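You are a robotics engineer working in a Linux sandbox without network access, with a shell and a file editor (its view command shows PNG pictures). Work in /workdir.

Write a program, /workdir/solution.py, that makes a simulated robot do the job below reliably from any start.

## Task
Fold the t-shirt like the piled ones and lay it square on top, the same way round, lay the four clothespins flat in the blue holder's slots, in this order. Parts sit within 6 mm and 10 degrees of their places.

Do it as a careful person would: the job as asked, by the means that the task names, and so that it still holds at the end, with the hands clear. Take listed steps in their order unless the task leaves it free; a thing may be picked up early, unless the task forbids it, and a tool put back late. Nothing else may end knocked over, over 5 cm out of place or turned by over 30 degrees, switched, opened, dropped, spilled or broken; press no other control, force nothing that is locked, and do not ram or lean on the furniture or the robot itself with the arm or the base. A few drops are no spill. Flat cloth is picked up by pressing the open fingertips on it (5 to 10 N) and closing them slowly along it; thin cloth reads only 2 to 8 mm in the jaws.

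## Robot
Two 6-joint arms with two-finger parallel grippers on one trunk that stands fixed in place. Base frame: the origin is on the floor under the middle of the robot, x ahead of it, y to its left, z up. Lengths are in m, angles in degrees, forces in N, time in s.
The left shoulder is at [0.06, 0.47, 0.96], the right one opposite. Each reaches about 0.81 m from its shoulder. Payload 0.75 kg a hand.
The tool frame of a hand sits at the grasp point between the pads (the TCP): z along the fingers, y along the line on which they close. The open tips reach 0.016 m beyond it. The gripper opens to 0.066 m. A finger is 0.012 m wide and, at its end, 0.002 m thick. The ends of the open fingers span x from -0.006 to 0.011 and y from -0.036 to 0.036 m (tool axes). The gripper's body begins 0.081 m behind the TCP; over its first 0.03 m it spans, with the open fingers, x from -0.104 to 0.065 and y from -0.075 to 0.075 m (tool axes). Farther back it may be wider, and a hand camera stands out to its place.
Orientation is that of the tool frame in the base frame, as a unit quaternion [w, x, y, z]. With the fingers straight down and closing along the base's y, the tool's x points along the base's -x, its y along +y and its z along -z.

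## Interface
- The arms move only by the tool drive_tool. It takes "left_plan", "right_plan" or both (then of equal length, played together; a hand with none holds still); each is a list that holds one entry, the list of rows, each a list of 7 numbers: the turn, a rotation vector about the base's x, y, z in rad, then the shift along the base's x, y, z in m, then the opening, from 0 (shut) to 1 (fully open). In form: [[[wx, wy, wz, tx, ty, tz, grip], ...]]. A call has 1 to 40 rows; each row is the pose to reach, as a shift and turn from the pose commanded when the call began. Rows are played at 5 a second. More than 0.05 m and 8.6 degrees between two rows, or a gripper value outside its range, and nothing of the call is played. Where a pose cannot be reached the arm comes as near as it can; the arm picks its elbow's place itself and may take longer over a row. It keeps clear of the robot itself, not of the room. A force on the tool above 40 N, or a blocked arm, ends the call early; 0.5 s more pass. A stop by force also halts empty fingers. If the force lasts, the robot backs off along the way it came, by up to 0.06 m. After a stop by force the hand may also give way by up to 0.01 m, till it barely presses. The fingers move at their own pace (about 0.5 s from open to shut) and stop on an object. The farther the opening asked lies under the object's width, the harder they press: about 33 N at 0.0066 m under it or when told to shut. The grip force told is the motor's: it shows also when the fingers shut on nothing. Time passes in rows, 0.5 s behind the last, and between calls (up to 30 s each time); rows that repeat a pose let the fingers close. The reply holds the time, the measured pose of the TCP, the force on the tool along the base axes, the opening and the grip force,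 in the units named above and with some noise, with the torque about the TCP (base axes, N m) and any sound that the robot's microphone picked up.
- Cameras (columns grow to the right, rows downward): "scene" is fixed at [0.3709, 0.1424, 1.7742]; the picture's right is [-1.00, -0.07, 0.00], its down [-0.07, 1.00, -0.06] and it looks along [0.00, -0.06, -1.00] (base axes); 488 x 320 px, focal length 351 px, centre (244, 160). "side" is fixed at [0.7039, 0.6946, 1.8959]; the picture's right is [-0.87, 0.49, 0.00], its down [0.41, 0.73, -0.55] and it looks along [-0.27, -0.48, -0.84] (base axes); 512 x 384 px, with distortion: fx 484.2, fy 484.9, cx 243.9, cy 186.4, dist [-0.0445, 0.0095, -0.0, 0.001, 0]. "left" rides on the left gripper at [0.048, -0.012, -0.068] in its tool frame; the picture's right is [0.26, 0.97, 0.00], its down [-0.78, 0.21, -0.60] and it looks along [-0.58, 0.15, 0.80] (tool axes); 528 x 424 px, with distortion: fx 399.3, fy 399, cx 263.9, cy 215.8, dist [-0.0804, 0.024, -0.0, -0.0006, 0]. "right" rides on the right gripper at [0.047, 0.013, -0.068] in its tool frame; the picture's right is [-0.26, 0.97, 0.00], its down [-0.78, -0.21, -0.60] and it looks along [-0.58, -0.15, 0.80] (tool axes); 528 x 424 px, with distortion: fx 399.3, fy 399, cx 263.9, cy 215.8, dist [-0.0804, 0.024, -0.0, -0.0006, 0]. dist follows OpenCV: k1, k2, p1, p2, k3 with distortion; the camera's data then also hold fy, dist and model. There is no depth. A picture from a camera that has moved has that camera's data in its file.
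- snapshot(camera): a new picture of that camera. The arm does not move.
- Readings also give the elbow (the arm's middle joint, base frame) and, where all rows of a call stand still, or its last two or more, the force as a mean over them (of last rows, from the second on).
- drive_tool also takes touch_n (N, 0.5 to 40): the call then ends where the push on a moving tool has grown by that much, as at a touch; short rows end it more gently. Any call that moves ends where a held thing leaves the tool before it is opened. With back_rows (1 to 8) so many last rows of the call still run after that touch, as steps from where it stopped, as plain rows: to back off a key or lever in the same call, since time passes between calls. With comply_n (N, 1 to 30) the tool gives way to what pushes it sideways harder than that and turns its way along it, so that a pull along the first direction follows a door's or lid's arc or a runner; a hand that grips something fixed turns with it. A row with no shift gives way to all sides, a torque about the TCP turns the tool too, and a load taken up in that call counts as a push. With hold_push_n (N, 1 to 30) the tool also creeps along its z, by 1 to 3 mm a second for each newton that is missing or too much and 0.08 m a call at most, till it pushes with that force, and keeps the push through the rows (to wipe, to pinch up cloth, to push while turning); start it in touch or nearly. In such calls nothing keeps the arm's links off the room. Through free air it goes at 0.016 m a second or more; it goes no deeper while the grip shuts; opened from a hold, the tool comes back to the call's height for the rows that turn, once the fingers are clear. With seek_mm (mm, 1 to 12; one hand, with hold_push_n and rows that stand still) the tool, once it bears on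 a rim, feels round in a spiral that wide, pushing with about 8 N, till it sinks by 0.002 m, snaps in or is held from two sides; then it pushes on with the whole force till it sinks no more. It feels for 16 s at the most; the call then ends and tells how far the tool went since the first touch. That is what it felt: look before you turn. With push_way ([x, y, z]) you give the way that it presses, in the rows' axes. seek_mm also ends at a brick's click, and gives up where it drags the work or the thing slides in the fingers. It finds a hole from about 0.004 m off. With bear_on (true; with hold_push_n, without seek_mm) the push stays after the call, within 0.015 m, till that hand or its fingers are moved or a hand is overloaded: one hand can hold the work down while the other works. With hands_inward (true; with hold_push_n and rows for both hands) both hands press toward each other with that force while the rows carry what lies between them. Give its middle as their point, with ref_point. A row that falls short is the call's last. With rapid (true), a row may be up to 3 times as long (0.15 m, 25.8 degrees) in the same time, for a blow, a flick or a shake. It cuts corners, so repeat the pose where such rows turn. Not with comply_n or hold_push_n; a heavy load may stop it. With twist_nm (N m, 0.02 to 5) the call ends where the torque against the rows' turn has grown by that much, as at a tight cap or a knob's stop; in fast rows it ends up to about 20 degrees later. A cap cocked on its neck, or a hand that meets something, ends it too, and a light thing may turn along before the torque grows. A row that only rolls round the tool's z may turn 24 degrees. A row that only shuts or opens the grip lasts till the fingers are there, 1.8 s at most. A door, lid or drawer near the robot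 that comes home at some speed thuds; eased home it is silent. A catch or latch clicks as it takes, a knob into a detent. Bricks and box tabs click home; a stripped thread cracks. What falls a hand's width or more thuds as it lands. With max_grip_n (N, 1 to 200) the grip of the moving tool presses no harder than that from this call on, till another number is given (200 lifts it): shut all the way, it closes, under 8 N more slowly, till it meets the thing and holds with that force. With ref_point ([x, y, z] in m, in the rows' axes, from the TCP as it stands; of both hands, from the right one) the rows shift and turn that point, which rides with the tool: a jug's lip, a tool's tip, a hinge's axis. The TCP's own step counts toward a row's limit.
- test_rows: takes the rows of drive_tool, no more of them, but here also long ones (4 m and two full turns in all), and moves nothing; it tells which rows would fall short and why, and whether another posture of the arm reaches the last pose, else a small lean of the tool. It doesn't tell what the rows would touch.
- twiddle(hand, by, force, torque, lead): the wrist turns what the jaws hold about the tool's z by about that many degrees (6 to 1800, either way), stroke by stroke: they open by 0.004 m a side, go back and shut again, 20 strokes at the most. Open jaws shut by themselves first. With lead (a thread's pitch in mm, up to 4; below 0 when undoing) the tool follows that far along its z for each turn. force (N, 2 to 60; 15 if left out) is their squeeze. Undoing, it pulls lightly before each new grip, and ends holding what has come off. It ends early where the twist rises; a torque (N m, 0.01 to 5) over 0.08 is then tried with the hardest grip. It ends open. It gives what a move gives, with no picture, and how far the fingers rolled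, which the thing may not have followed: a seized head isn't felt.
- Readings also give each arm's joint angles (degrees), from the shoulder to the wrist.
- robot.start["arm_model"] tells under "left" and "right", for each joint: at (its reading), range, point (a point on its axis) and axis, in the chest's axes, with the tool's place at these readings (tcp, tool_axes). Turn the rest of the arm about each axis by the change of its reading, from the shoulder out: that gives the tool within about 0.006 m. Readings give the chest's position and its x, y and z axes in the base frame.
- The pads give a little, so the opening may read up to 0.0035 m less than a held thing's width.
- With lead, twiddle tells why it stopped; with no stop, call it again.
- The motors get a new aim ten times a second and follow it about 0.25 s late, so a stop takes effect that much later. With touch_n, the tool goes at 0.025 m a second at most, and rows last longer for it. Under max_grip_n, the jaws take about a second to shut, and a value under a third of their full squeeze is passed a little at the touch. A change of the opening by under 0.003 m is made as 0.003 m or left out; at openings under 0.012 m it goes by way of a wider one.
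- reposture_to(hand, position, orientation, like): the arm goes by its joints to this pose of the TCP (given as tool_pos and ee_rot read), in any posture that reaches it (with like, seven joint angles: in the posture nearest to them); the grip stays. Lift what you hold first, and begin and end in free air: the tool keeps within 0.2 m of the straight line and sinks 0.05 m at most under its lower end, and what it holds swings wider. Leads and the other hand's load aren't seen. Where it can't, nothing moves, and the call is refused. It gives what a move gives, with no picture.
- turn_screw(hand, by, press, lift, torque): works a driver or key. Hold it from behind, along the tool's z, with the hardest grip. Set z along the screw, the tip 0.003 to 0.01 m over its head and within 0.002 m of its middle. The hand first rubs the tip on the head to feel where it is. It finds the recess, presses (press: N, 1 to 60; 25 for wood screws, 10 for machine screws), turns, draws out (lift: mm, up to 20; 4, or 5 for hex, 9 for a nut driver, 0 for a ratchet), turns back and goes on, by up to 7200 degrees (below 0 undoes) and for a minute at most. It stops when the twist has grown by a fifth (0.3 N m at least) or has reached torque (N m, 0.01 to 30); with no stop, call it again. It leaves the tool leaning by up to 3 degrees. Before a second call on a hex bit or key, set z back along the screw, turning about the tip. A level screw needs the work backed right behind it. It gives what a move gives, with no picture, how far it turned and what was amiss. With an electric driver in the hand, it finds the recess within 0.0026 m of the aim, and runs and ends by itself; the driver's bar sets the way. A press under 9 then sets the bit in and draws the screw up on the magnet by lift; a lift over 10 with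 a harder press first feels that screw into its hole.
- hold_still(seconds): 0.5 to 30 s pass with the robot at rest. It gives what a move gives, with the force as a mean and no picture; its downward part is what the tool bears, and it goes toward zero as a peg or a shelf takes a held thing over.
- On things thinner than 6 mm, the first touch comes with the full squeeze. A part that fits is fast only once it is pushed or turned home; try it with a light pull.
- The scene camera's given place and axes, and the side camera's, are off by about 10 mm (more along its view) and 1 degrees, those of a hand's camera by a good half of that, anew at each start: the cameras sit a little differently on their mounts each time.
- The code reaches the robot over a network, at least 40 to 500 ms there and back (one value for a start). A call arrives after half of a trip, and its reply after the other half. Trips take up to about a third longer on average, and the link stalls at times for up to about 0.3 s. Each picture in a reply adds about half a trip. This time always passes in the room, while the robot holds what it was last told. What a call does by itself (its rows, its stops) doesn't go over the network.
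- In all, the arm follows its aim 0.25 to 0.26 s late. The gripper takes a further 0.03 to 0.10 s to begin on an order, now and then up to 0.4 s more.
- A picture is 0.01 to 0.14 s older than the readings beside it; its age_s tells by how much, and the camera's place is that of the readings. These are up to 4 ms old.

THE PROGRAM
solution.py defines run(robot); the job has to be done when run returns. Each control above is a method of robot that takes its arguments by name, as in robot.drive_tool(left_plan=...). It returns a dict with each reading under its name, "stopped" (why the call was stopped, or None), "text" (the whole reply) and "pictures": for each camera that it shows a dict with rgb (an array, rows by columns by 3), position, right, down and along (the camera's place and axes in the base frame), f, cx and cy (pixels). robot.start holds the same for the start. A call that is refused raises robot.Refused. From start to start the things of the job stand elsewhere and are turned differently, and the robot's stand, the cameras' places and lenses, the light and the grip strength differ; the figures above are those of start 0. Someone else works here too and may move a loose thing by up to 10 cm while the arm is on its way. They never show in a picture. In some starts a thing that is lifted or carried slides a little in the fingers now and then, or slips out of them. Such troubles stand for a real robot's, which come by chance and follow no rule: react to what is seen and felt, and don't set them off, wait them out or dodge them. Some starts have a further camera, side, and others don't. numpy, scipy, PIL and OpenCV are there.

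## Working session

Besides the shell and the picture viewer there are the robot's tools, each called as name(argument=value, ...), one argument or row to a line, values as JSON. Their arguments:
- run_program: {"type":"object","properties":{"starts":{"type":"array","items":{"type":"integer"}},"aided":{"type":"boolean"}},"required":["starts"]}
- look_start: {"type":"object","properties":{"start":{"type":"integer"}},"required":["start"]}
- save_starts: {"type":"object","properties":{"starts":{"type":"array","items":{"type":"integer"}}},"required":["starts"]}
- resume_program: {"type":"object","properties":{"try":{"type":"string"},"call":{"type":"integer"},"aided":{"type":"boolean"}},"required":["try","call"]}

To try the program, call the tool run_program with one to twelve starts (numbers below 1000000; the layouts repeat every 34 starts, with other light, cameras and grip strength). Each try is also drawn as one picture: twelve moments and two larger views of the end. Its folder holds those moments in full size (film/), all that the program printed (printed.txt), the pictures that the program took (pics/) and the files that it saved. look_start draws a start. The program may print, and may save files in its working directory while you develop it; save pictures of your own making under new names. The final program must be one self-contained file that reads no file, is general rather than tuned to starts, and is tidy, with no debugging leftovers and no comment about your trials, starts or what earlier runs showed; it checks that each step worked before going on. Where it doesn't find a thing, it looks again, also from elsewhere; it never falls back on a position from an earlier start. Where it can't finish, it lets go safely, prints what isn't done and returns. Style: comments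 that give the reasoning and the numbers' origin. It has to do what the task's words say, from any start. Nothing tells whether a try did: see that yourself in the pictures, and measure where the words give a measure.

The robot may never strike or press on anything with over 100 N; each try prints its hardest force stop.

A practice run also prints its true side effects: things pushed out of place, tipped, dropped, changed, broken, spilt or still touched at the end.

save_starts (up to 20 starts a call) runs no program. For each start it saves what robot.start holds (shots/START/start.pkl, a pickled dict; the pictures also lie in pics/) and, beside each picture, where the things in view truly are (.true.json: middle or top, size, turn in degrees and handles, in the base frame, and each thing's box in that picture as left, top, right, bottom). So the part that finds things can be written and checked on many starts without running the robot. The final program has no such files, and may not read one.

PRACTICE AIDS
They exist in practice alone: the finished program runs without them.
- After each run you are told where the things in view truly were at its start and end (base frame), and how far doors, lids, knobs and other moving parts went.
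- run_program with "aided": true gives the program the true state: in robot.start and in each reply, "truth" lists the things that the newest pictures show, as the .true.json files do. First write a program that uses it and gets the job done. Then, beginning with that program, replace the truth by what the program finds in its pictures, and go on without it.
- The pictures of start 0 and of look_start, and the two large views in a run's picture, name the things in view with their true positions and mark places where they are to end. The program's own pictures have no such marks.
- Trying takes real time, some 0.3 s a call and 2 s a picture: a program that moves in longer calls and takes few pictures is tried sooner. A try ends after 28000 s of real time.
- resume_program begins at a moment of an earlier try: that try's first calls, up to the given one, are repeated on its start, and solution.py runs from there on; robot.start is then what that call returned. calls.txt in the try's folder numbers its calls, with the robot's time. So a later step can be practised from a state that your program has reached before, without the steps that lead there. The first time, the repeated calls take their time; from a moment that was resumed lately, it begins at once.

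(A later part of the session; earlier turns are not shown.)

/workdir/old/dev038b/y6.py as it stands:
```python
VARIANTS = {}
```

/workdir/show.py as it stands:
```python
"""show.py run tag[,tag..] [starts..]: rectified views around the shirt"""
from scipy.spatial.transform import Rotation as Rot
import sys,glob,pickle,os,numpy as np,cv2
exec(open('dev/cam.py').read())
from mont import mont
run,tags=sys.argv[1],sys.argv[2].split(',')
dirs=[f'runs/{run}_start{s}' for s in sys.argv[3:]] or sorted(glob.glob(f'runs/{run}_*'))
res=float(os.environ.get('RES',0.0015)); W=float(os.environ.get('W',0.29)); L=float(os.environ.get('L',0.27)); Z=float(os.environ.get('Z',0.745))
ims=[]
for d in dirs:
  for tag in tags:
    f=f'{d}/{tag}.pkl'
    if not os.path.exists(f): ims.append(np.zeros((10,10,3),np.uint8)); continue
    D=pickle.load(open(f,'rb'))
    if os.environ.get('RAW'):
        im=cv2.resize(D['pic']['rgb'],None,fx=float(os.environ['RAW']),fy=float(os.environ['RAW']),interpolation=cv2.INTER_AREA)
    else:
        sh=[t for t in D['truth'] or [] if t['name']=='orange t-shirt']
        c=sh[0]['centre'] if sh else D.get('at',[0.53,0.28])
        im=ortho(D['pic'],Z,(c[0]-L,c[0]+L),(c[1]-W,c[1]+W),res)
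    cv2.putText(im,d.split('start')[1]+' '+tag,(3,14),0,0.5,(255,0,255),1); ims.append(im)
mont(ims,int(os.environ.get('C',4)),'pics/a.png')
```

```bash
cd /workdir && for s in 1 5 13 0 4 7 8 14 20 30 22 87; do echo $s $(sed -n '/== Y/,/== E/p' runs/043_start$s/log.txt | grep -o "length [0-9]*\|^pinch [TF]\|tip=\[ *[0-9.]*\|gap=[0-9.]*\|^hung.*\|out [0-9]*" | sed '/^hung/,/out/{/out/!d}' | tr '\n' ' ' | sed 's/pinch T tip=\[//g; s/gap=0.00//g'); done; python3 ev.py 043 F0 1 5 13 0 4 7 8 14 20 30 22 87;  PILE=1 H=0.19 W=0.16 RES=0.001 Z=0.05 C=6 python3 rect.py 043 F0 1 5 13 0 4 87 7 8 14 20 30 22; cp pics/a.png pics/b.png; C=6 RAW=0.6 python3 show.py 043 Y0,Y2 1 5 13 0 4 87 7 8 14 20 30 22
```

```text
1 length 223 66.5 65 63.9 77 length 212 67.1 gap=0.0105 62.5 74 out 10
5 length 214 71.1 86 60.2 86 length 207 67.1 83 63.8 gap=0.0108 out 28
13 length 227 67.6 88 62.2 79 length 227 67.2 89 59.6 79 out 3
0 length 222 65.5 64 61.6 83 length 210 65.7 74 58.6 88 out 7
4 length 229 66.7 78 60.5 84 length 226 67.2 78 59.7 84 out 8
7 length 232 67.4 9 64.5 54 length 228 66.3 77 60. 58 out 5
8 length 231 68.4 77 62.1 65 out 30
14 length 238 68.7 7 64.7 49 length 230 69.1 84 64.6 84 out 19
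20 length 239 65.7 45 66.2 48 length 221 67.8 87 62.8 87 out 4
30 length 232 67.4 93 67.3 78 out 9
22 length 233 66.6 84 60. 81 out 5
87 length 219 69.3 84 58.5 87 out 10
     1 near L(-115   88) R( -97  -98) far L(  84   93) R(  85  -76) neck(  85   16) hem   63 | seen far  110 left   99 right -100 | top  90 len 216
     5 near L(-135   46) R( -87 -129) far L(  26   95) R(  99  -87) neck( -43 -102) hem   32 | seen far  102 left   94 right -128 | top  88 len 212
    13 near L(-104   83) R( -94  -91) far L(  91  109) R( 100  -78) neck( 103   10) hem   88 | seen far  117 left  108 right  -92 | top  74 len 216
     0 near L(-114   84) R(-102  -95) far L(  94   97) R(  89  -75) neck(  75   -5) hem   76 | seen far  110 left   97 right -105 | top  77 len 218
     4 near L(-104   99) R(-101  -77) far L(  87   88) R(  92  -71) neck(  85   20) hem   70 | seen far  106 left  106 right  -96 | top  85 len 208
     7 near L(-142   95) R(-102  -84) far L(  96   78) R(  94  -93) neck( 103  -10) hem  -20 | seen far  111 left   94 right  -95 | top  96 len 233
     8 near L(-137  109) R(-101  -91) far L(  76   77) R(  77 -141) neck(  96  -91) hem  -19 | seen far  119 left   98 right -119 | top  98 len 238
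    14 near L( -82  112) R( -92  -54) far L( 123   89) R(  63 -106) neck( 117   18) hem   81 | seen far  140 left  118 right -106 | top  91 len 227
    20 near L(-101   82) R(-103  -86) far L(  81   86) R(  89  -82) neck(  87   -7) hem   62 | seen far  108 left   98 right  -89 | top  84 len 209
    30 near L(-109   81) R(-100  -92) far L(  77  111) R(  98  -79) neck(  96   27) hem   78 | seen far  118 left  110 right -100 | top  76 len 222
    22 near L(-101   66) R( -87  -46) far L(  72   87) R( 102 -100) neck( 102  -23) hem   16 | seen far  127 left   93 right -110 | top 102 len 221
    87 near L(-105   99) R( -90  -90) far L(  96   79) R(  79  -93) neck(  77   -3) hem   82 | seen far  108 left  109 right  -95 | top  84 len 205
  mean near L(-112   87) R( -96  -86) far L(  84   91) R(  89  -90) neck(  82  -12) hem   51 | seen far  115 left  102 right -103 | top  87
    sd near L(  17   17) R(   6   20) far L(  22   11) R(  11   18) neck(  40   40) hem   37 | seen far   10 left    8 right   11 | top   8
```

View /workdir/pics/b.png

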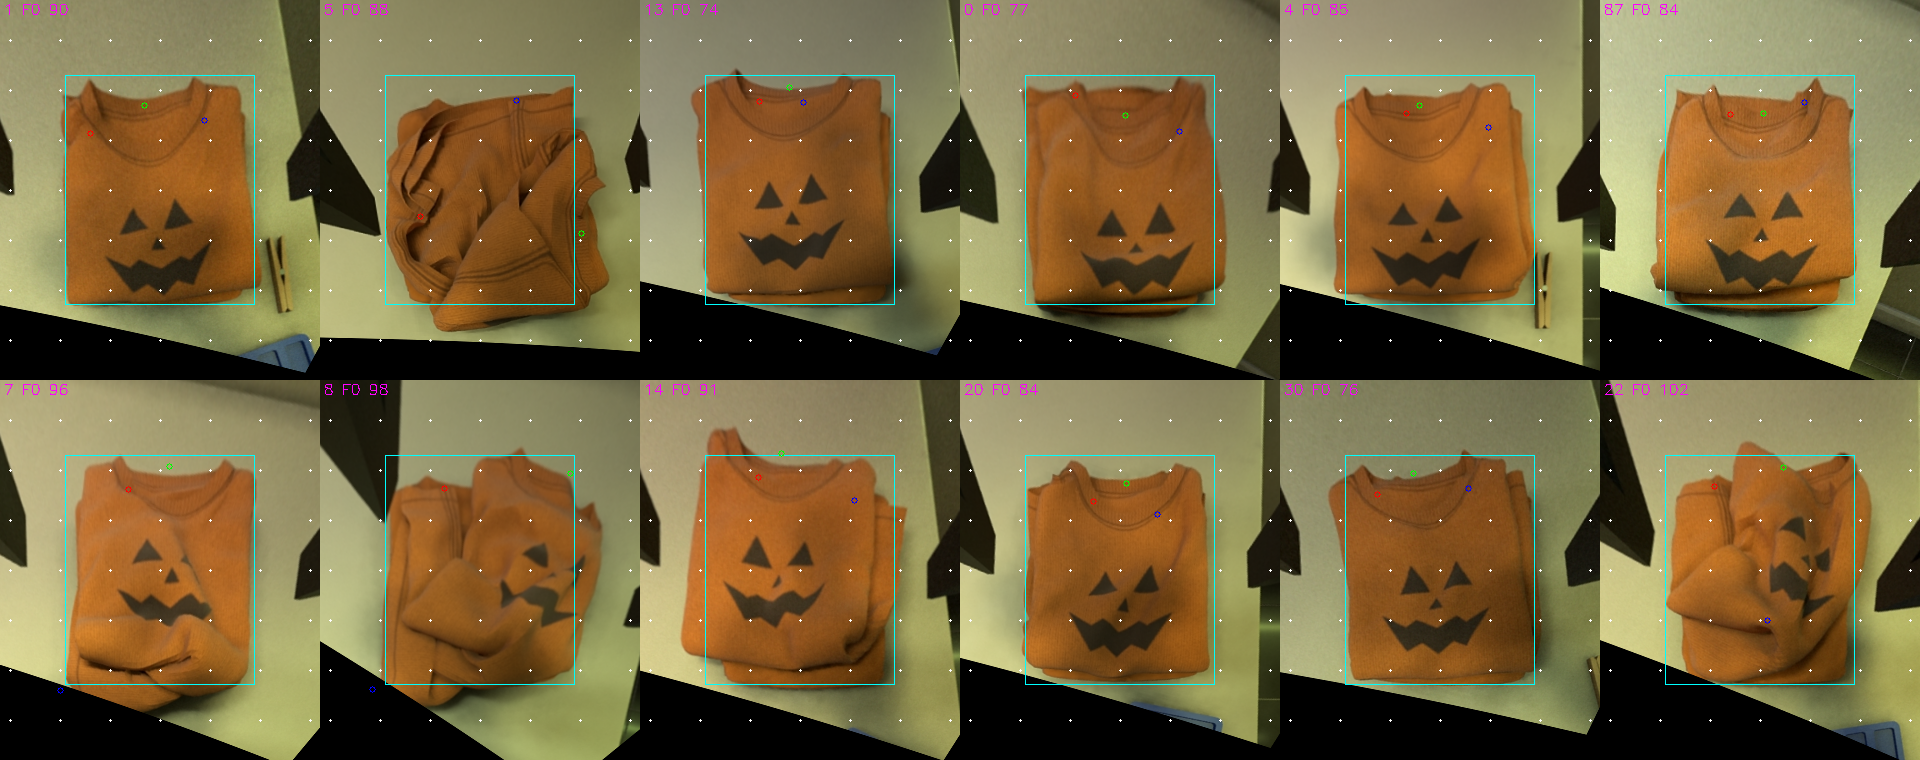

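View /workdir/pics/a.png

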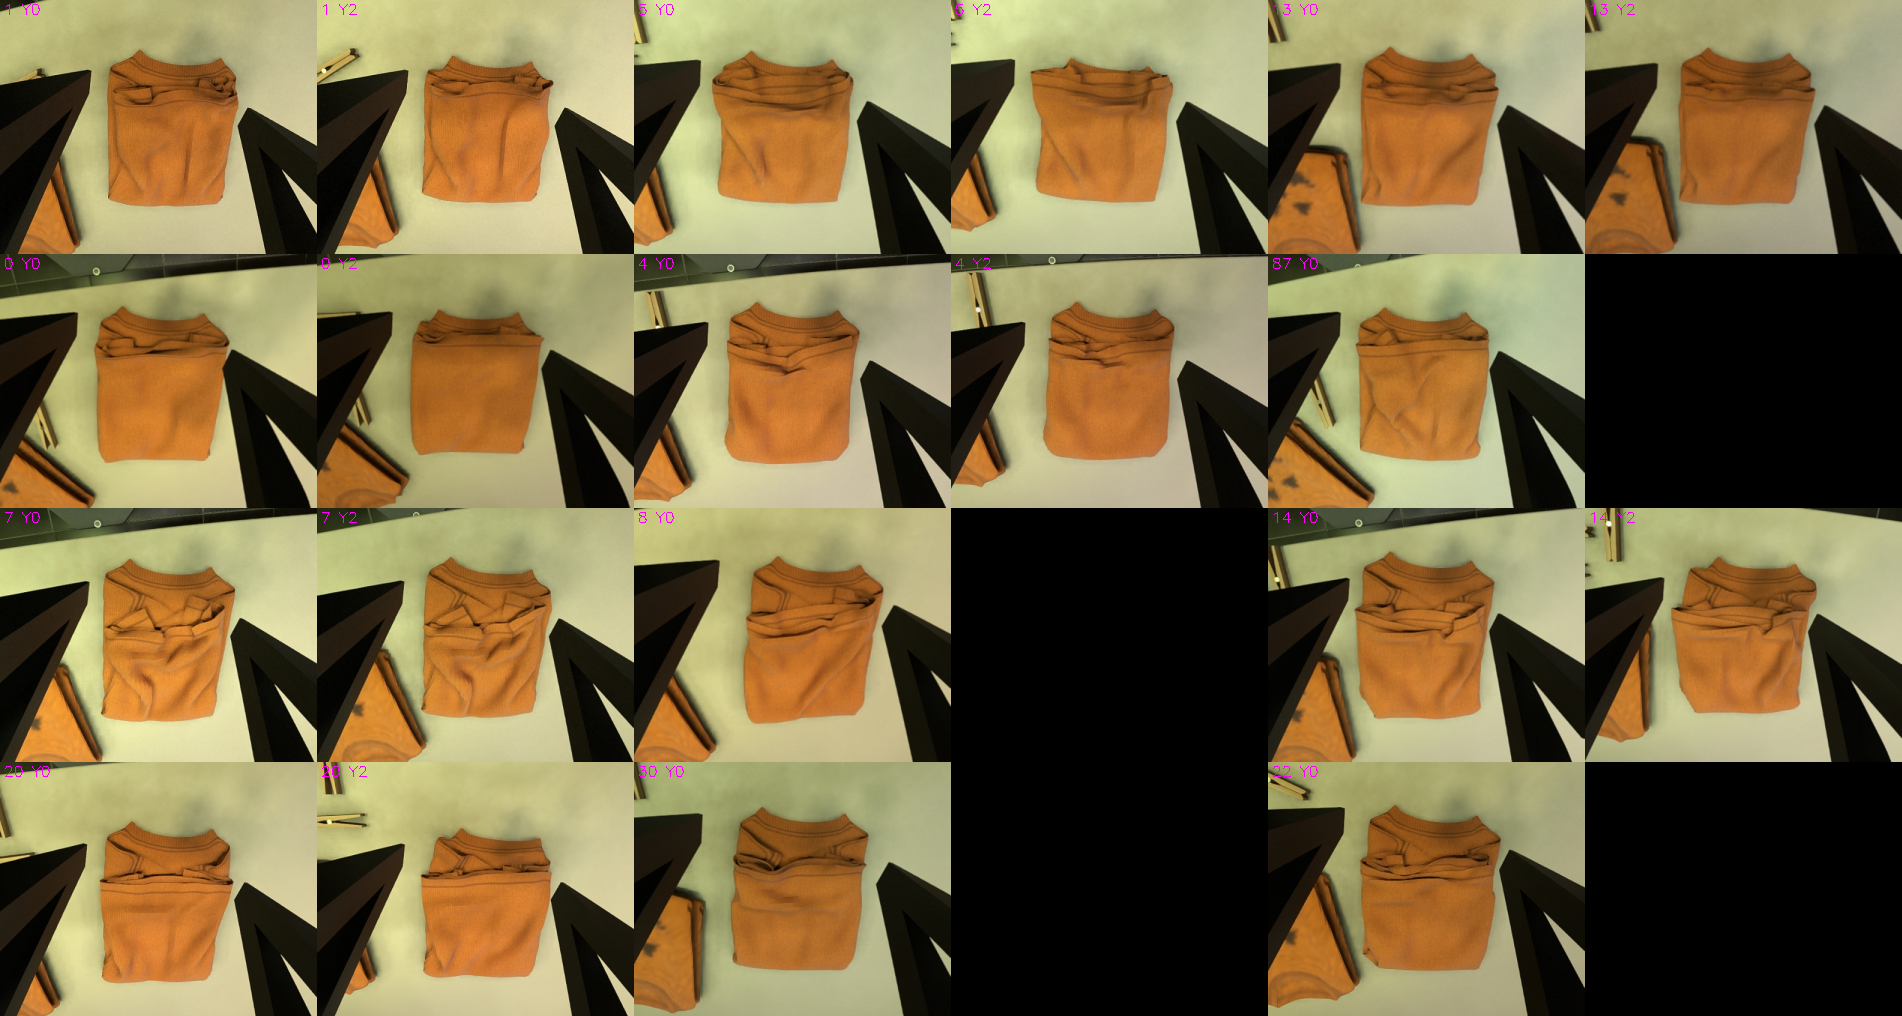

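```bash
cd /workdir; cat dev/y6.py; wc -l dev/f*.py; cat dev/f7_cloth.py
```

```text
PINS = False; LONG = 0.225; THIN = 0.0055; MORE = 0.012
VARIANTS = {s: v for v, ss in ((dict(THIN=0.02), (1, 5, 13)), (dict(THIN=0.02, MORE=0.006), (0, 4)), (dict(HEM_SHORT=0.09, LONG=0.3), (7, 8, 14, 20, 30, 22))) for s in ss}
  146 dev/f1_geom.py
  161 dev/f2_cam.py
  253 dev/f3_arm.py
   42 dev/f4_calib.py
  159 dev/f5_find.py
   99 dev/f6_survey.py
  480 dev/f7_cloth.py
  302 dev/f8_pins.py
   32 dev/f9_run.py
 1674 total
# ---------------------------------------------------------------- handling cloth

# A kind of pinch: how wide the jaws come down, how far they tilt so that the outer finger is on the
# table when the inner one is on the cloth, how thick the cloth is, and how far the hand moves in as they
# shut, so that the inner finger does not drag the top layer out.
Pinch = namedtuple("Pinch", "gap tilt thickness sweep")
EDGE_PINCH = Pinch(0.028, 6, 0.003, 0.001)         # the flat shirt's two layers
HEM_PINCH = Pinch(0.032, 8, 0.008, 0.005)          # the hem with a side folded onto it
BUNDLE_PINCH = Pinch(FULL_GAP, 14, 0.018, 0.04)    # the shoulders with sleeves and hem folded onto them
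OUTSIDE = 0.008                        # the outer finger comes down this far off the cloth
TRIES = 4

# Where to pinch: a point on an edge, the heading into the cloth, the hand's yaw, the kind of pinch,
# and the hand's lean along the edge.
Grip = namedtuple("Grip", "edge inward yaw kind lean", defaults=[0])


def pressing(force):
    return {"hold_push_n": force, "push_way": [0, 0, -1]}


def holds_cloth(arm):
    """Empty jaws read under 1 mm, two layers 2 mm and the whole bundle about 8 mm."""
    return 0.001 < arm.gap < 0.016


def pinch_pose(arm, grip):
    """The jaws across an edge. For reach they lean along it, which keeps both fingertips down."""
    spot = grip.edge + unit(grip.inward) * (grip.kind.gap / 2 - OUTSIDE)
    along, R = arm.easy_yaw(spot, grip.yaw), tool_axes(grip.yaw, grip.kind.tilt, grip.inward)
    leans = sorted(range(-40, 41), key=lambda lean: abs(lean - grip.lean))
    return arm.first_reachable([(spot, tipped(lean, along) @ R) for lean in leans])


def hover(arm, grip):
    """Come to a place from which the camera sees the edge just ahead of the fingertips."""
    spot, R = pinch_pose(arm, grip)
    arm.rise(0.07)
    arm.travel(spot - R[:, 2] * 0.1 + UP * 0.02, R, grip.kind.gap / FULL_GAP)
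    arm.move([(spot - R[:, 2] * 0.07, R)])


def aimed(arm, grip):
    """A grip moved to where the hovering hand sees the edge. The bundle's edge has no one height to go by."""
    if grip.kind is BUNDLE_PINCH:
        return grip
    seen = arm.look().cloth_edge(grip.edge, grip.inward, max(grip.kind.thickness / 2, RIM))
    return grip if seen is None else grip._replace(edge=seen)


def pinch(grips):
    """From the hover, pinch up the cloth's edge. True if every hand holds it.

    The hands shut together: one alone would drag the cloth from under the other.
    """
    kind = next(iter(grips.values())).kind
    poses = {arm: pinch_pose(arm, aimed(arm, grip)) for arm, grip in grips.items()}
    for height in (kind.thickness + 0.03, kind.thickness + 0.012, kind.thickness / 3 + 0.006):
        move({arm: [(spot + UP * height, R)] for arm, (spot, R) in poses.items()})
    shares, plans = np.array([0, 0, 0, 0.2, 0.4, 0.6, 0.8, 1, 1]), {}     # three rows to find the table, then shut
    for arm, grip in grips.items():
        way = [(arm.tip + unit(grip.inward) * kind.sweep * share, arm.axes) for share in shares]
        plans[arm] = arm.rows_for(way, arm.grip * (1 - shares))[0]
    shut = play(plans, max_grip_n=200, **pressing(6))
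    for arm in grips:
        if not shut or arm.gap > 0.01:
            arm.set_gap(0)
    return all(map(holds_cloth, grips))


def take_hold(grips):
    """Pinch with each arm at its grip. True if all of them hold."""
    for _ in range(TRIES):
        for arm, grip in grips.items():
            hover(arm, grip)
        if pinch(grips):
            return True
        for arm, grip in grips.items():
            arm.set_gap(grip.kind.gap)
    return False


def carry(arms, stations, pace=0.7):
    """Take held cloth through stations, each a list of the arms' poses. False if it slipped out."""
    for _ in range(TRIES):
        move(dict(zip(arms, zip(*stations))), pace=pace)
        if not all(map(holds_cloth, arms)):
            return False
        if all(np.linalg.norm(arm.tip - tip) < 0.006 for arm, (tip, _) in zip(arms, stations[-1])):
            break
        # The call ended early, or the arms sag: go on from the nearest station.
        at = np.argmin([np.linalg.norm(poses[0][0] - arms[0].tip) for poses in stations])
        stations = stations[min(at + 1, len(stations) - 1):]
    return True


def let_go(arms, gap, opening, leaving):
    """Open the jaws to `gap` while the hands shift by half of that along `opening`, so that one finger stays
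    put. Then take the hands through the shifts in `leaving`."""
    move({arm: [arm.reaching(arm.tip + opening * (gap - arm.gap) / 2, arm.axes)] for arm in arms}, gap / FULL_GAP)
    for arm in arms:
        if arm.gap < gap - 0.005:
            arm.set_gap(gap)
    move({arm: [arm.reaching(arm.tip + shift, arm.axes) for shift in leaving] for arm in arms}, pace=0.5)


def slide(arm, stations, thickness, push=4, step=0.024):
    """Press the open fingertips on the cloth at the first frame and take it through the others.

    The fingers grip the cloth better than the table does, so a light push is enough. Returns how far they went.
    """
    lean = next((lean for lean in range(41)
                 if all(arm.spare(at.origin, tool_axes(at.yaw, lean)) > 0.02 for at in stations)), 40)
    first, R = stations[0], tool_axes(stations[0].yaw, lean)
    arm.rise(0.1)
    arm.travel(first(0, 0, 0.1), R, 1.0)
    arm.lower(first.origin, R, [thickness + 0.03, thickness])
    arm.send([[0] * 6 + [1]] * 6, **pressing(push))
    start, way = arm.tip, []
    for a, b in zip(stations, stations[1:]):
        steps = int(max(apart(a.origin, b.origin) / step, abs(b.yaw - a.yaw) / 6)) + 1
        way += [(start + a.origin + (b.origin - a.origin) * share - first.origin,
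                 tool_axes(a.yaw + (b.yaw - a.yaw) * share, lean)) for share in np.linspace(0, 1, steps + 1)[1:]]
    arm.move(way, **pressing(push))
    arm.rise(0.1)
    return arm.tip - start


# ---------------------------------------------------------------- folding the shirt

CREASE = 0.09                          # from the middle line: half the pile's width, less the fold's bulge
HALF_WIDTH, NAPE = 0.166, np.array([0.434, 0.0])
CUFF, CUFF_YAW = np.array([0.296, 0.2325]), 32     # the middle of the left cuff's edge, and that edge's heading
HALF_FOLDED = np.array([*SHIRT[SHIRT[:, 1] < CREASE], (0.424, CREASE), (0.0, CREASE)])
STRIP = mirrored([(0.0, 0.089), (0.424, 0.093), (0.438, 0.067), (0.449, 0.054), (0.436, 0.026), (0.434, 0.0)])
APART_LEAN = 35                        # two hands that work side by side lean apart by this much
SHARES = np.linspace(0, 1, 13)[1:]

# The fold across. The hem hangs in a curve, so with the fingertips this high the nape lies this far ahead
# of them. They end short of the nape by what hangs beyond them and a finger's width.
HEM_LIFT, NAPE_AHEAD, HEM_SHORT = 0.245, 0.262, 0.055

# The flip. The fingers hold the bundle this far from its end and to either side of its middle line.
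BITE, GRIP_V = 0.04, 0.07
# It lies square on the pile if the fingers lay it along this line (u, v, yaw in the pile's frame). Its fold curls
# 0.05 m ahead of them as it lands. The stiffer left arm bites 8 mm deeper than the right, so it hangs askew.
TOUCH_DOWN = (-0.167, -0.011, 3.5)
LAY_REACH = 0.745                      # from a shoulder to the pile's far corners, with the fingers leaning out


def ramp(run, drop, floor=0.0):
    """The distances and heights along which hanging cloth is laid down, till the lower finger just clears it.

    Between a straight line and a circle's arc, the cloth neither buckles nor drags the part that lies already.
    """
    return [(run * share, floor + 0.035 + (drop - 0.035) * (1 - share ** 1.4)) for share in [0, *SHARES]]


class Folding:
    """The work on the shirt. It lies face down with its collar far; the piled ones lie face up, collars far.

    So its sides and then its hem are folded onto its back, the bundle is turned round on the table, and
    two hands flip it end over end onto the pile. Only the left arm reaches the flat shirt and only the
    right one the pile's far end, so both are slid to where the next step can reach them, and the pile
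    is slid back in the end.
    """

    def __init__(self, left, right, scene):
        self.left, self.right, self.scene = left, right, scene
        self.hands, self.sides = [left, right], {left: 1, right: -1}
        self.home, self.pile_top = scene.pile, PILE_TOP
        # The strip's hem stays about where the shirt's is, on the table, but far enough from the trunk for two hands.
        self.near = max(0.335, min(scene.shirt(0, v)[0] for v in (-HALF_WIDTH, HALF_WIDTH)) - 0.01)
        self.strip_place = Frame(self.near, max(0.155, max(self.home(u, v)[1] for u, v in PILE) + CREASE + 0.02), 0)
        # Turned 13 degrees short of a half turn, the bundle leaves the left wrist room to roll through the flip.
        self.flip_place = self.strip_place.shifted(0.12, 0, 167)

    def fold_and_lay(self):
        self.fold_side(self.scene.shirt, 1)
        shirt = self.bring_in_right_cuff(self.scene.shirt)
        self.fold_side(shirt, -1)
        bundle = self.turn_round(self.fold_hem(*self.bring_in_strip(shirt)))
        self.slide_pile(self.laying_place())
        self.lay_on_pile(bundle)
        self.smooth_collar()
        self.check_pile()

    def view(self, spot, distance, yaw, lean=-15):
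        self.left.rise(0.1)
        return self.left.view(spot, distance, yaw, lean).without(self.scene.pile, PILE, PILE_TOP)

    def measure(self, what, frame, polygon, height, spots, **how):
        """Fit an outline near a frame to views of some spots in it; if that fails, to views from farther off.

        A fifth of the outline has to fit: a sound fit has twice that even where the pile hides a part.
        """
        middle = (polygon.min(0) + polygon.max(0)) / 2
        for distance, turned, gate in ((0.38, -10, 0.08), (0.46, -40, 0.14)):
            pictures = [self.view(frame(*spot), distance, wrap(frame.yaw, 180) + turned) for spot in spots]
            fitted = fit_outline(pictures, "cloth", frame.shifted(*middle), polygon - middle, [height], gate=gate, **how)
            if fitted.support > 0.4 * np.ptp(polygon, axis=0).sum():
                return fitted, pictures
        raise Unfinished(f"{what} does not have the outline it should have")

    def fold_side(self, shirt, side):
        """Fold a side of the shirt (1: the left one, -1: the right) onto its back: the hem's corner, then the sleeve."""
        left, cuff = self.left, CUFF * [1, side]
        if not self.fold_corner(shirt, side, 0.02, HALF_WIDTH):
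            raise Unfinished("a corner of the hem could not be pinched")
        mark(self, "corner", shirt)
        guess = shirt.shifted(-0.02, -side * 0.005)            # the corner draws the sleeve after it
        picture = self.view(guess(*cuff), 0.22, shirt.yaw + side * CUFF_YAW, 0)
        seen = fit_outline([picture], "cloth", guess.shifted(*cuff), SHIRT - cuff, [RIM], gate=0.045, reach=0.085)
        along = seen.yaw + side * CUFF_YAW
        if not take_hold({left: Grip(seen.origin, along - side * 90, along, EDGE_PINCH)}):
            raise Unfinished("a cuff could not be pinched")
        # To its mirror image in the crease, less the 0.02 m that are in the jaws; the second sleeve lies on the first.
        end = shirt(cuff[0] + 0.005, side * (2 * CREASE - CUFF[1] + 0.02), 0.022 - 0.004 * side)
        self.lay_over(end, shirt.yaw + side * (90 - CUFF_YAW), side)
        mark(self, "cuff", shirt)
        self.tuck_side(shirt, side)

    def fold_corner(self, shirt, side, u, v):
        """Take the hem's corner from (u, v) to its mirror image in the crease. False if it could not be pinched."""
        if not take_hold({self.left: Grip(shirt(u, side * v), shirt.yaw - side * 90, shirt.yaw, EDGE_PINCH)}):
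            return False
        self.lay_over(shirt(0.02, side * (2 * CREASE - HALF_WIDTH + 0.02), 0.02), shirt.yaw + side * 90, side)
        return True

    def lay_over(self, end, pointing, side):
        """Take the held edge over in an arc and let it go, the fingers pointing along the cloth that trails
        from them. The arc is a quarter as high as it is long: a higher one would drag the lower layer."""
        left = self.left
        start, R, R_end = left.tip, left.axes, tool_axes(pointing - side * 90, 45, pointing)
        way = [(start + (end - start) * (1 - np.cos(a)) / 2 + UP * apart(start, end) / 4 * np.sin(a),
                blend(R, R_end, a / np.pi)) for a in SHARES * np.pi]
        carry([left], [[left.reaching(*pose)] for pose in way], 1.0)       # what slips out, tuck_side finds
        out = unit(pointing) * -0.025
        let_go([left], 0.015, UP * abs(left.axes[2, 1]), [out + UP * 0.009, out * 1.5 + UP * 0.07])

    def tuck_side(self, shirt, side):
        """Look at a folded side, and fold in the hem's corner or the sleeve again if it lies outside the crease."""
        for _ in range(TRIES):
            pictures = [self.view(shirt(u, side * 0.09), 0.36, shirt.yaw) for u in (0.07, 0.3)]
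            corner, sleeve = (shirt.local(p.on_plane(p.rim("cloth"), TABLE + 0.006)) * [1, side] for p in pictures)
            corner = corner[(abs(corner[:, 0] - 0.05) < 0.1) & (abs(corner[:, 1] - CREASE - 0.075) < 0.053)]
            sleeve = sleeve[(abs(sleeve[:, 0] - 0.3) < 0.12) & (abs(sleeve[:, 1] - CREASE - 0.115) < 0.07)]
            mark(self, "tuck", (len(corner), len(sleeve)))
            if len(sleeve) > 40:
                u, v = sleeve[sleeve[:, 1].argmax()]
                grip = Grip(shirt(u, side * (v - 0.004)), shirt.yaw - side * 90, shirt.yaw, EDGE_PINCH)
                if take_hold({self.left: grip}):
                    self.lay_over(shirt(u, side * (2 * CREASE - v + 0.02), 0.026), shirt.yaw + side * 90, side)
            elif len(corner) > 20:
                u, v = corner[corner[:, 1].argmax()]
                self.fold_corner(shirt, side, u + 0.008, v - 0.004)
            else:
                return

    def bring_in_right_cuff(self, shirt):
        """Slide the half-folded shirt left till its right cuff is in reach and clear of the pile."""
        def awkward(frame):
            cuff = frame(CUFF[0], -CUFF[1])
            return self.left.distance(cuff) > 0.665 or signed_distance(self.home.local([cuff]), PILE)[0] < 0.07

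        shift = next((shift for shift in np.arange(0, 0.16, 0.01) if not awkward(shirt.shifted(0, shift))), 0.16)
        if shift > 0.015:
            slide(self.left, [shirt.shifted(0.22, 0.06 + v, -90) for v in (0, shift)], 0.012)
            shirt = shirt.shifted(0, shift)
        fitted, _ = self.measure("the half-folded shirt", shirt, HALF_FOLDED, RIM, [(0.07, -0.07), (0.28, -0.1)])
        return fitted.shifted(*-(HALF_FOLDED.min(0) + HALF_FOLDED.max(0)) / 2)

    def strip_ends(self, strip):
        """Frames at the hem and at the nape of the folded strip, which may be bent."""
        whole, pictures = self.measure("the shirt with its sides folded in", strip, STRIP, 0.007, [(0.05, 0), (0.3, 0)])
        strip = whole.shifted(-STRIP[:, 0].max() / 2, 0)
        return [fit_outline(pictures, "cloth", strip.shifted(*end), STRIP - end, [0.007], gate=0.04, reach=0.17,
                            stretch=(0, stretch)) for end, stretch in ((np.zeros(2), 0.15), (NAPE, 0.05))]

    def bring_in_strip(self, strip):
        """Walk the strip to where both hands reach its hem. Returns the frames of its ends.

        Pressed at its middle it would kink. Pressed 0.12 m from an end, it swings about a point
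        0.07 m from the other end, with a third of the bending. So its ends are swung in turn.
        """
        place = self.strip_place
        for _ in range(2 * TRIES):
            steps = np.ceil(abs(place.local(strip(0.22, 0))[1]) / 0.12)
            goal = between(strip, place, 1 / max(steps, 1))
            pivot = strip(0.37, 0)
            swung = frame_at(pivot, strip.yaw + wrap(heading_of(pivot - goal(0.1, 0)) - strip.yaw)).shifted(-0.37, 0)
            slide(self.left, [at.shifted(0.12, 0, -90) for at in (strip, swung)], 0.012, 6)
            slide(self.left, [at.shifted(0.31, 0, -45) for at in (swung, goal)], 0.014, 6)
            hem, nape = self.strip_ends(goal)
            strip = frame_at(hem.origin, heading_of(nape.origin - hem.origin))
            if abs(place.local(strip(0.22, 0))[1]) < 0.025 and apart(hem.origin, place.origin) < 0.03:
                break
        return hem, nape

    def grip_end(self, end, half, kind, spread):
        """Pinch an end of the cloth, `half` to either side of its middle.

        Returns where across it each hand is to carry it: `spread` farther out, which keeps the end taut.
        """
        if not take_hold({arm: Grip(end(0, side * half), end.yaw, end.yaw - side * 90, kind, APART_LEAN)
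                          for arm, side in self.sides.items()}):
            raise Unfinished("it could not be pinched with both hands")
        return {arm: end.local(arm.tip)[1] + side * spread for arm, side in self.sides.items()}

    def carry_end(self, held, stations):
        """Take a held end through stations of a frame, a distance along it and a height."""
        poses = [[arm.reaching(frame(u, held[arm], height), tool_axes(frame.yaw - side * 90, APART_LEAN))
                  for arm, side in self.sides.items()] for frame, u, height in stations]
        if not carry(self.hands, poses):
            raise Unfinished("it slipped out of the fingers")

    def let_down(self, held, frame, way):
        """Take hanging cloth to the top of a ramp along a frame, let its swing die away, and go down the ramp."""
        stations = [(frame, *at) for at in way]
        self.carry_end(held, stations[:1])
        self.left.reading.update(self.left.robot.hold_still(seconds=1.5))
        for part in (stations[1:7], stations[7:]):
            self.carry_end(held, part)

    def wipe_off(self, frame, gap, length, rise):
        """Let a held end go by stroking on along a frame, which lays the cloth beyond the fingers flat."""
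        let_go(self.hands, gap, frame.u, [frame.u * length + UP * rise, frame.u * (length + 0.005) + UP * 0.07])

    def fold_hem(self, hem, nape):
        """Fold the hem up to the collar. Returns about where the bundle then lies."""
        half = -hem.outline[0, 1] - 0.015                      # a finger's width in from the corners
        held = self.grip_end(hem, half, HEM_PINCH, 0.003)
        strip = top = frame_at(hem.origin, heading_of(nape.origin - hem.origin))
        # Lifting the hem draws the collar in, which brings it within the right arm's reach.
        while top.origin[0] > max(0.29, self.near - 0.06) and self.right.distance(top(0.22, -half)) > 0.72:
            top = top.shifted(-0.005, 0)
        self.carry_end(held, [(between(strip, top, share), 0, 0.012 + (HEM_LIFT - 0.012) * share) for share in SHARES])
        mark(self, "top", top)
        way = ramp(NAPE_AHEAD - HEM_SHORT, HEM_LIFT)
        self.carry_end(held, [(top, *at) for at in way[1:7]])
        # The collar end swings as it is drawn in. Half way over, each hand sees the opposite shoulder.
        nape = fit_outline([arm.look() for arm in self.hands], "cloth", top.shifted(NAPE_AHEAD, 0), STRIP - NAPE,
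                           [0.007], gate=0.05, reach=0.14)
        goal = nape.shifted(-NAPE_AHEAD, 0) if nape.support > 0.12 else top
        self.carry_end(held, [(between(top, goal, min(k / 4, 1)), *at) for k, at in enumerate(way[7:], 1)])
        mark(self, "down", goal)
        self.wipe_off(goal, 0.02, 0.03, -0.008)
        self.right.park()
        return goal.shifted(0.16, 0)

    def measure_bundle(self, bundle):
        spots = [(-0.04 * np.sign(np.cos(np.radians(bundle.yaw))), 0)]
        return self.measure("the folded shirt", bundle, PILE, 0.012, spots, stretch=(0.1, 0.1))[0]

    def turn_round(self, bundle):
        """Turn the bundle on the table till its open end faces the robot. Returns its frame."""
        goal, bundle = self.flip_place, self.measure_bundle(bundle)
        for _ in range(TRIES):
            swing = wrap(goal.yaw - bundle.yaw - 90) + 90
            if abs(swing) < 12 and apart(bundle.origin, goal.origin) < 0.025:
                break
            start = frame_at(bundle.origin, -45 - swing / 2)
            swing *= 1.05                                      # the cloth slips by about this much under the fingers
            way = [start, frame_at(goal.origin, start.yaw + swing)]
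            if abs(swing) > 45:        # its corners swing wide: keep them from the table's edge and from the pins
                way[1:1] = [frame_at(goal.origin + [0.02, 0.06, 0], start.yaw + swing * share) for share in (0.05, 0.95)]
            slide(self.left, way, 0.02, 8)
            bundle = self.measure_bundle(goal)
        self.left.park()
        return bundle

    def laying_place(self):
        """The place nearest the pile's own where both hands reach its far end, clear of the holder and the bundle."""
        home = self.home
        places = home.grid(0.26, 0.01).reshape(-1, 3)
        cost = np.linalg.norm(places - home.origin, axis=1)
        for arm, side in self.sides.items():
            grips = places + home(PILE[:, 0].max() - BITE, side * GRIP_V) - home.origin
            cost += 10 * np.maximum(np.linalg.norm((grips - SHOULDER[arm.side])[:, :2], axis=1) - LAY_REACH, 0)
        for frame, polygon in ((self.scene.holder, HOLDER), (self.flip_place, PILE)):
            cost += 10 * np.maximum(0.02 - signed_distance(places[:, :2], touching(home, frame, polygon)), 0)
        return frame_at(places[cost.argmin()], home.yaw)

    def slide_pile(self, goal):
        """Slide the pile to a place by a press on its top, as near its middle as the arm reaches.

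        Pressed hard and drawn slowly, its shirts stay together. It trails the fingers by about 0.01 m. For that
        press the soft arm has to be able to aim 0.06 m below them, or the call ends short.
        """
        right, pile = self.right, self.scene.measure_pile()
        for within, margin in ((0.015, 0.015), (0.02, 0.015), (0.025, 0.025), (0.03, 0.035)):
            if apart(goal.origin, pile.origin) < within:
                return
            ends = np.array([pile.origin, goal.origin + unit(heading_of(goal.origin - pile.origin)) * 0.01])
            yaw = right.away(ends.mean(0))
            beyond = max(margin - right.spare(ends + UP * (PILE_TOP - 0.06), tool_axes(yaw, 40)).min(), 0)
            went = slide(right, [frame_at(end, yaw).shifted(-beyond, 0) for end in ends], self.pile_top, 20, 0.01)
            self.scene.pile = frame_at(pile.origin + went, pile.yaw)
            pile = self.scene.measure_pile()
        if apart(goal.origin, pile.origin) > 0.04:
            raise Unfinished("the pile did not follow the fingers")

    def grip_bundle(self, bundle, half, deeper):
        """Pinch the bundle's shoulders. Returns their frame, the hold, the bite and the length that will hang.

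        The longer the bundle, the farther back its hem lies: past 0.225 m, the bite has to go deeper to catch it.
        """
        self.right.park()
        picture = self.view(bundle(0.075, 0), 0.34, wrap(bundle.yaw, 180) - 10)
        shoulders = fit_outline([picture], "cloth", bundle.shifted(0.1, 0), STRIP - NAPE, [0.007], gate=0.04,
                                reach=0.13, stretch=(0, 0.05)).shifted(0, 0, 180)
        length = shoulders.local(bundle(bundle.outline[:, 0].min(), 0))[0]
        mark(self, "length", length)
        deeper += np.clip(3 * (length - LONG), 0, 0.018)
        held = self.grip_end(shoulders.shifted(deeper, 0), half, BUNDLE_PINCH, 0.009)
        return shoulders, held, BITE + deeper, length - BITE - deeper

    def lay_on_pile(self, bundle):
        """Take the bundle by its shoulders, hang it, and lay it face up on the pile."""
        shoulders, held, bite, drop = self.grip_bundle(bundle, GRIP_V, 0.0)
        if min(arm.gap for arm in self.hands) < THIN:        # all layers read over 6 mm, without the hem under 5 mm
            let_go(self.hands, FULL_GAP, UP / 4 - shoulders.u, [UP * 0.07])        # the pinch's own way back
            self.right.park()
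            shoulders, held, bite, drop = self.grip_bundle(self.measure_bundle(bundle), GRIP_V - 0.006, MORE)
        pile = self.scene.pile
        self.carry_end(held, [(shoulders, bite + 0.01 + 0.04 * share, 0.025 + 0.235 * share) for share in SHARES])
        # The layers sag unevenly as they are lifted. Let down once on the bare table, where they slide, they square up.
        bare, touch, way = shoulders.shifted(0.04, 0), pile.shifted(*TOUCH_DOWN), ramp(drop + 0.01, drop)
        self.let_down(held, bare, way[:10])
        self.carry_end(held, [(bare, *at) for at in way[8::-1]]
                       + [(between(bare, touch, share), 0, 0.26) for share in SHARES[2::3]])
        mark(self, "hung", pile)
        self.let_down(held, touch, ramp(drop + 0.01, drop, PILE_TOP))
        mark(self, "laid", pile)
        self.wipe_off(touch, 0.025, bite, -0.013)
        self.pile_top = PILE_TOP + 0.018
        self.scene.rims.append(self.pile_top - 0.005)
        self.right.rise(0.16)
        self.left.park()

    def smooth_collar(self):
        """Stroke the laid shirt from its middle to its collar, which may have stayed rolled back.

        The fingertips just dip into the loose top layer. Leaning by more than 45 degrees, the gripper would too.
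        """
        right, pile = self.right, self.scene.pile
        end, R = right.first_reachable([(pile(u, 0, self.pile_top), tool_axes(right.away(pile.origin), lean))
                                        for u in (0.1, 0.09, 0.08, 0.07) for lean in range(30, 46, 5)], 0.008)
        start = pile(0.015, 0, self.pile_top + 0.006)
        right.travel(start - R[:, 2] * 0.07, R, 0.6)
        right.lower(start, R, [0.02, 0.0])
        right.move([(end, R)], pace=0.3)
        right.rise(0.16)

    def check_pile(self):
        """Nothing of the laid shirt may show more than 0.025 m outside the pile's outline, at whatever height it lies."""
        pile = self.scene.pile
        picture = self.right.view(pile(-0.02, 0, self.pile_top), 0.36, pile.yaw, -22)
        rim = picture.rim("cloth")
        outside = np.min([signed_distance(pile.local(picture.on_plane(rim, TABLE + height)), PILE)
                          for height in (0.01, PILE_TOP, self.pile_top + 0.01)], 0)
        mark(self, "out", np.sort(np.r_[np.zeros(40), outside])[-40])
        if (outside > 0.025).sum() > 40:
            raise Unfinished("a part of it lies beside the pile")

    def return_pile(self):
        if apart(self.scene.pile.origin, self.home.origin) > 0.015:
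            self.slide_pile(self.home)

    def work_areas(self):
        """Convex polygons that the cloth and the pile will sweep."""
        strip = [self.strip_place(u, v) for u in (-0.06, 0.46) for v in (-0.125, 0.2)]
        bundle = [self.flip_place(u, v) for u in (-0.12, 0.12) for v in (-0.11, 0.11)]
        way = [frame(u, v) for frame in (self.laying_place(), self.home) for u in (-0.135, 0.11) for v in (-0.1, 0.1)]
        return [hull(strip), hull(bundle), hull(way)]


def touching(pile, frame, polygon):
    """The polygon of places for the pile's middle at which it would touch another thing."""
    return hull([frame(*a) - pile(*b) + pile.origin for a in polygon for b in PILE])
```

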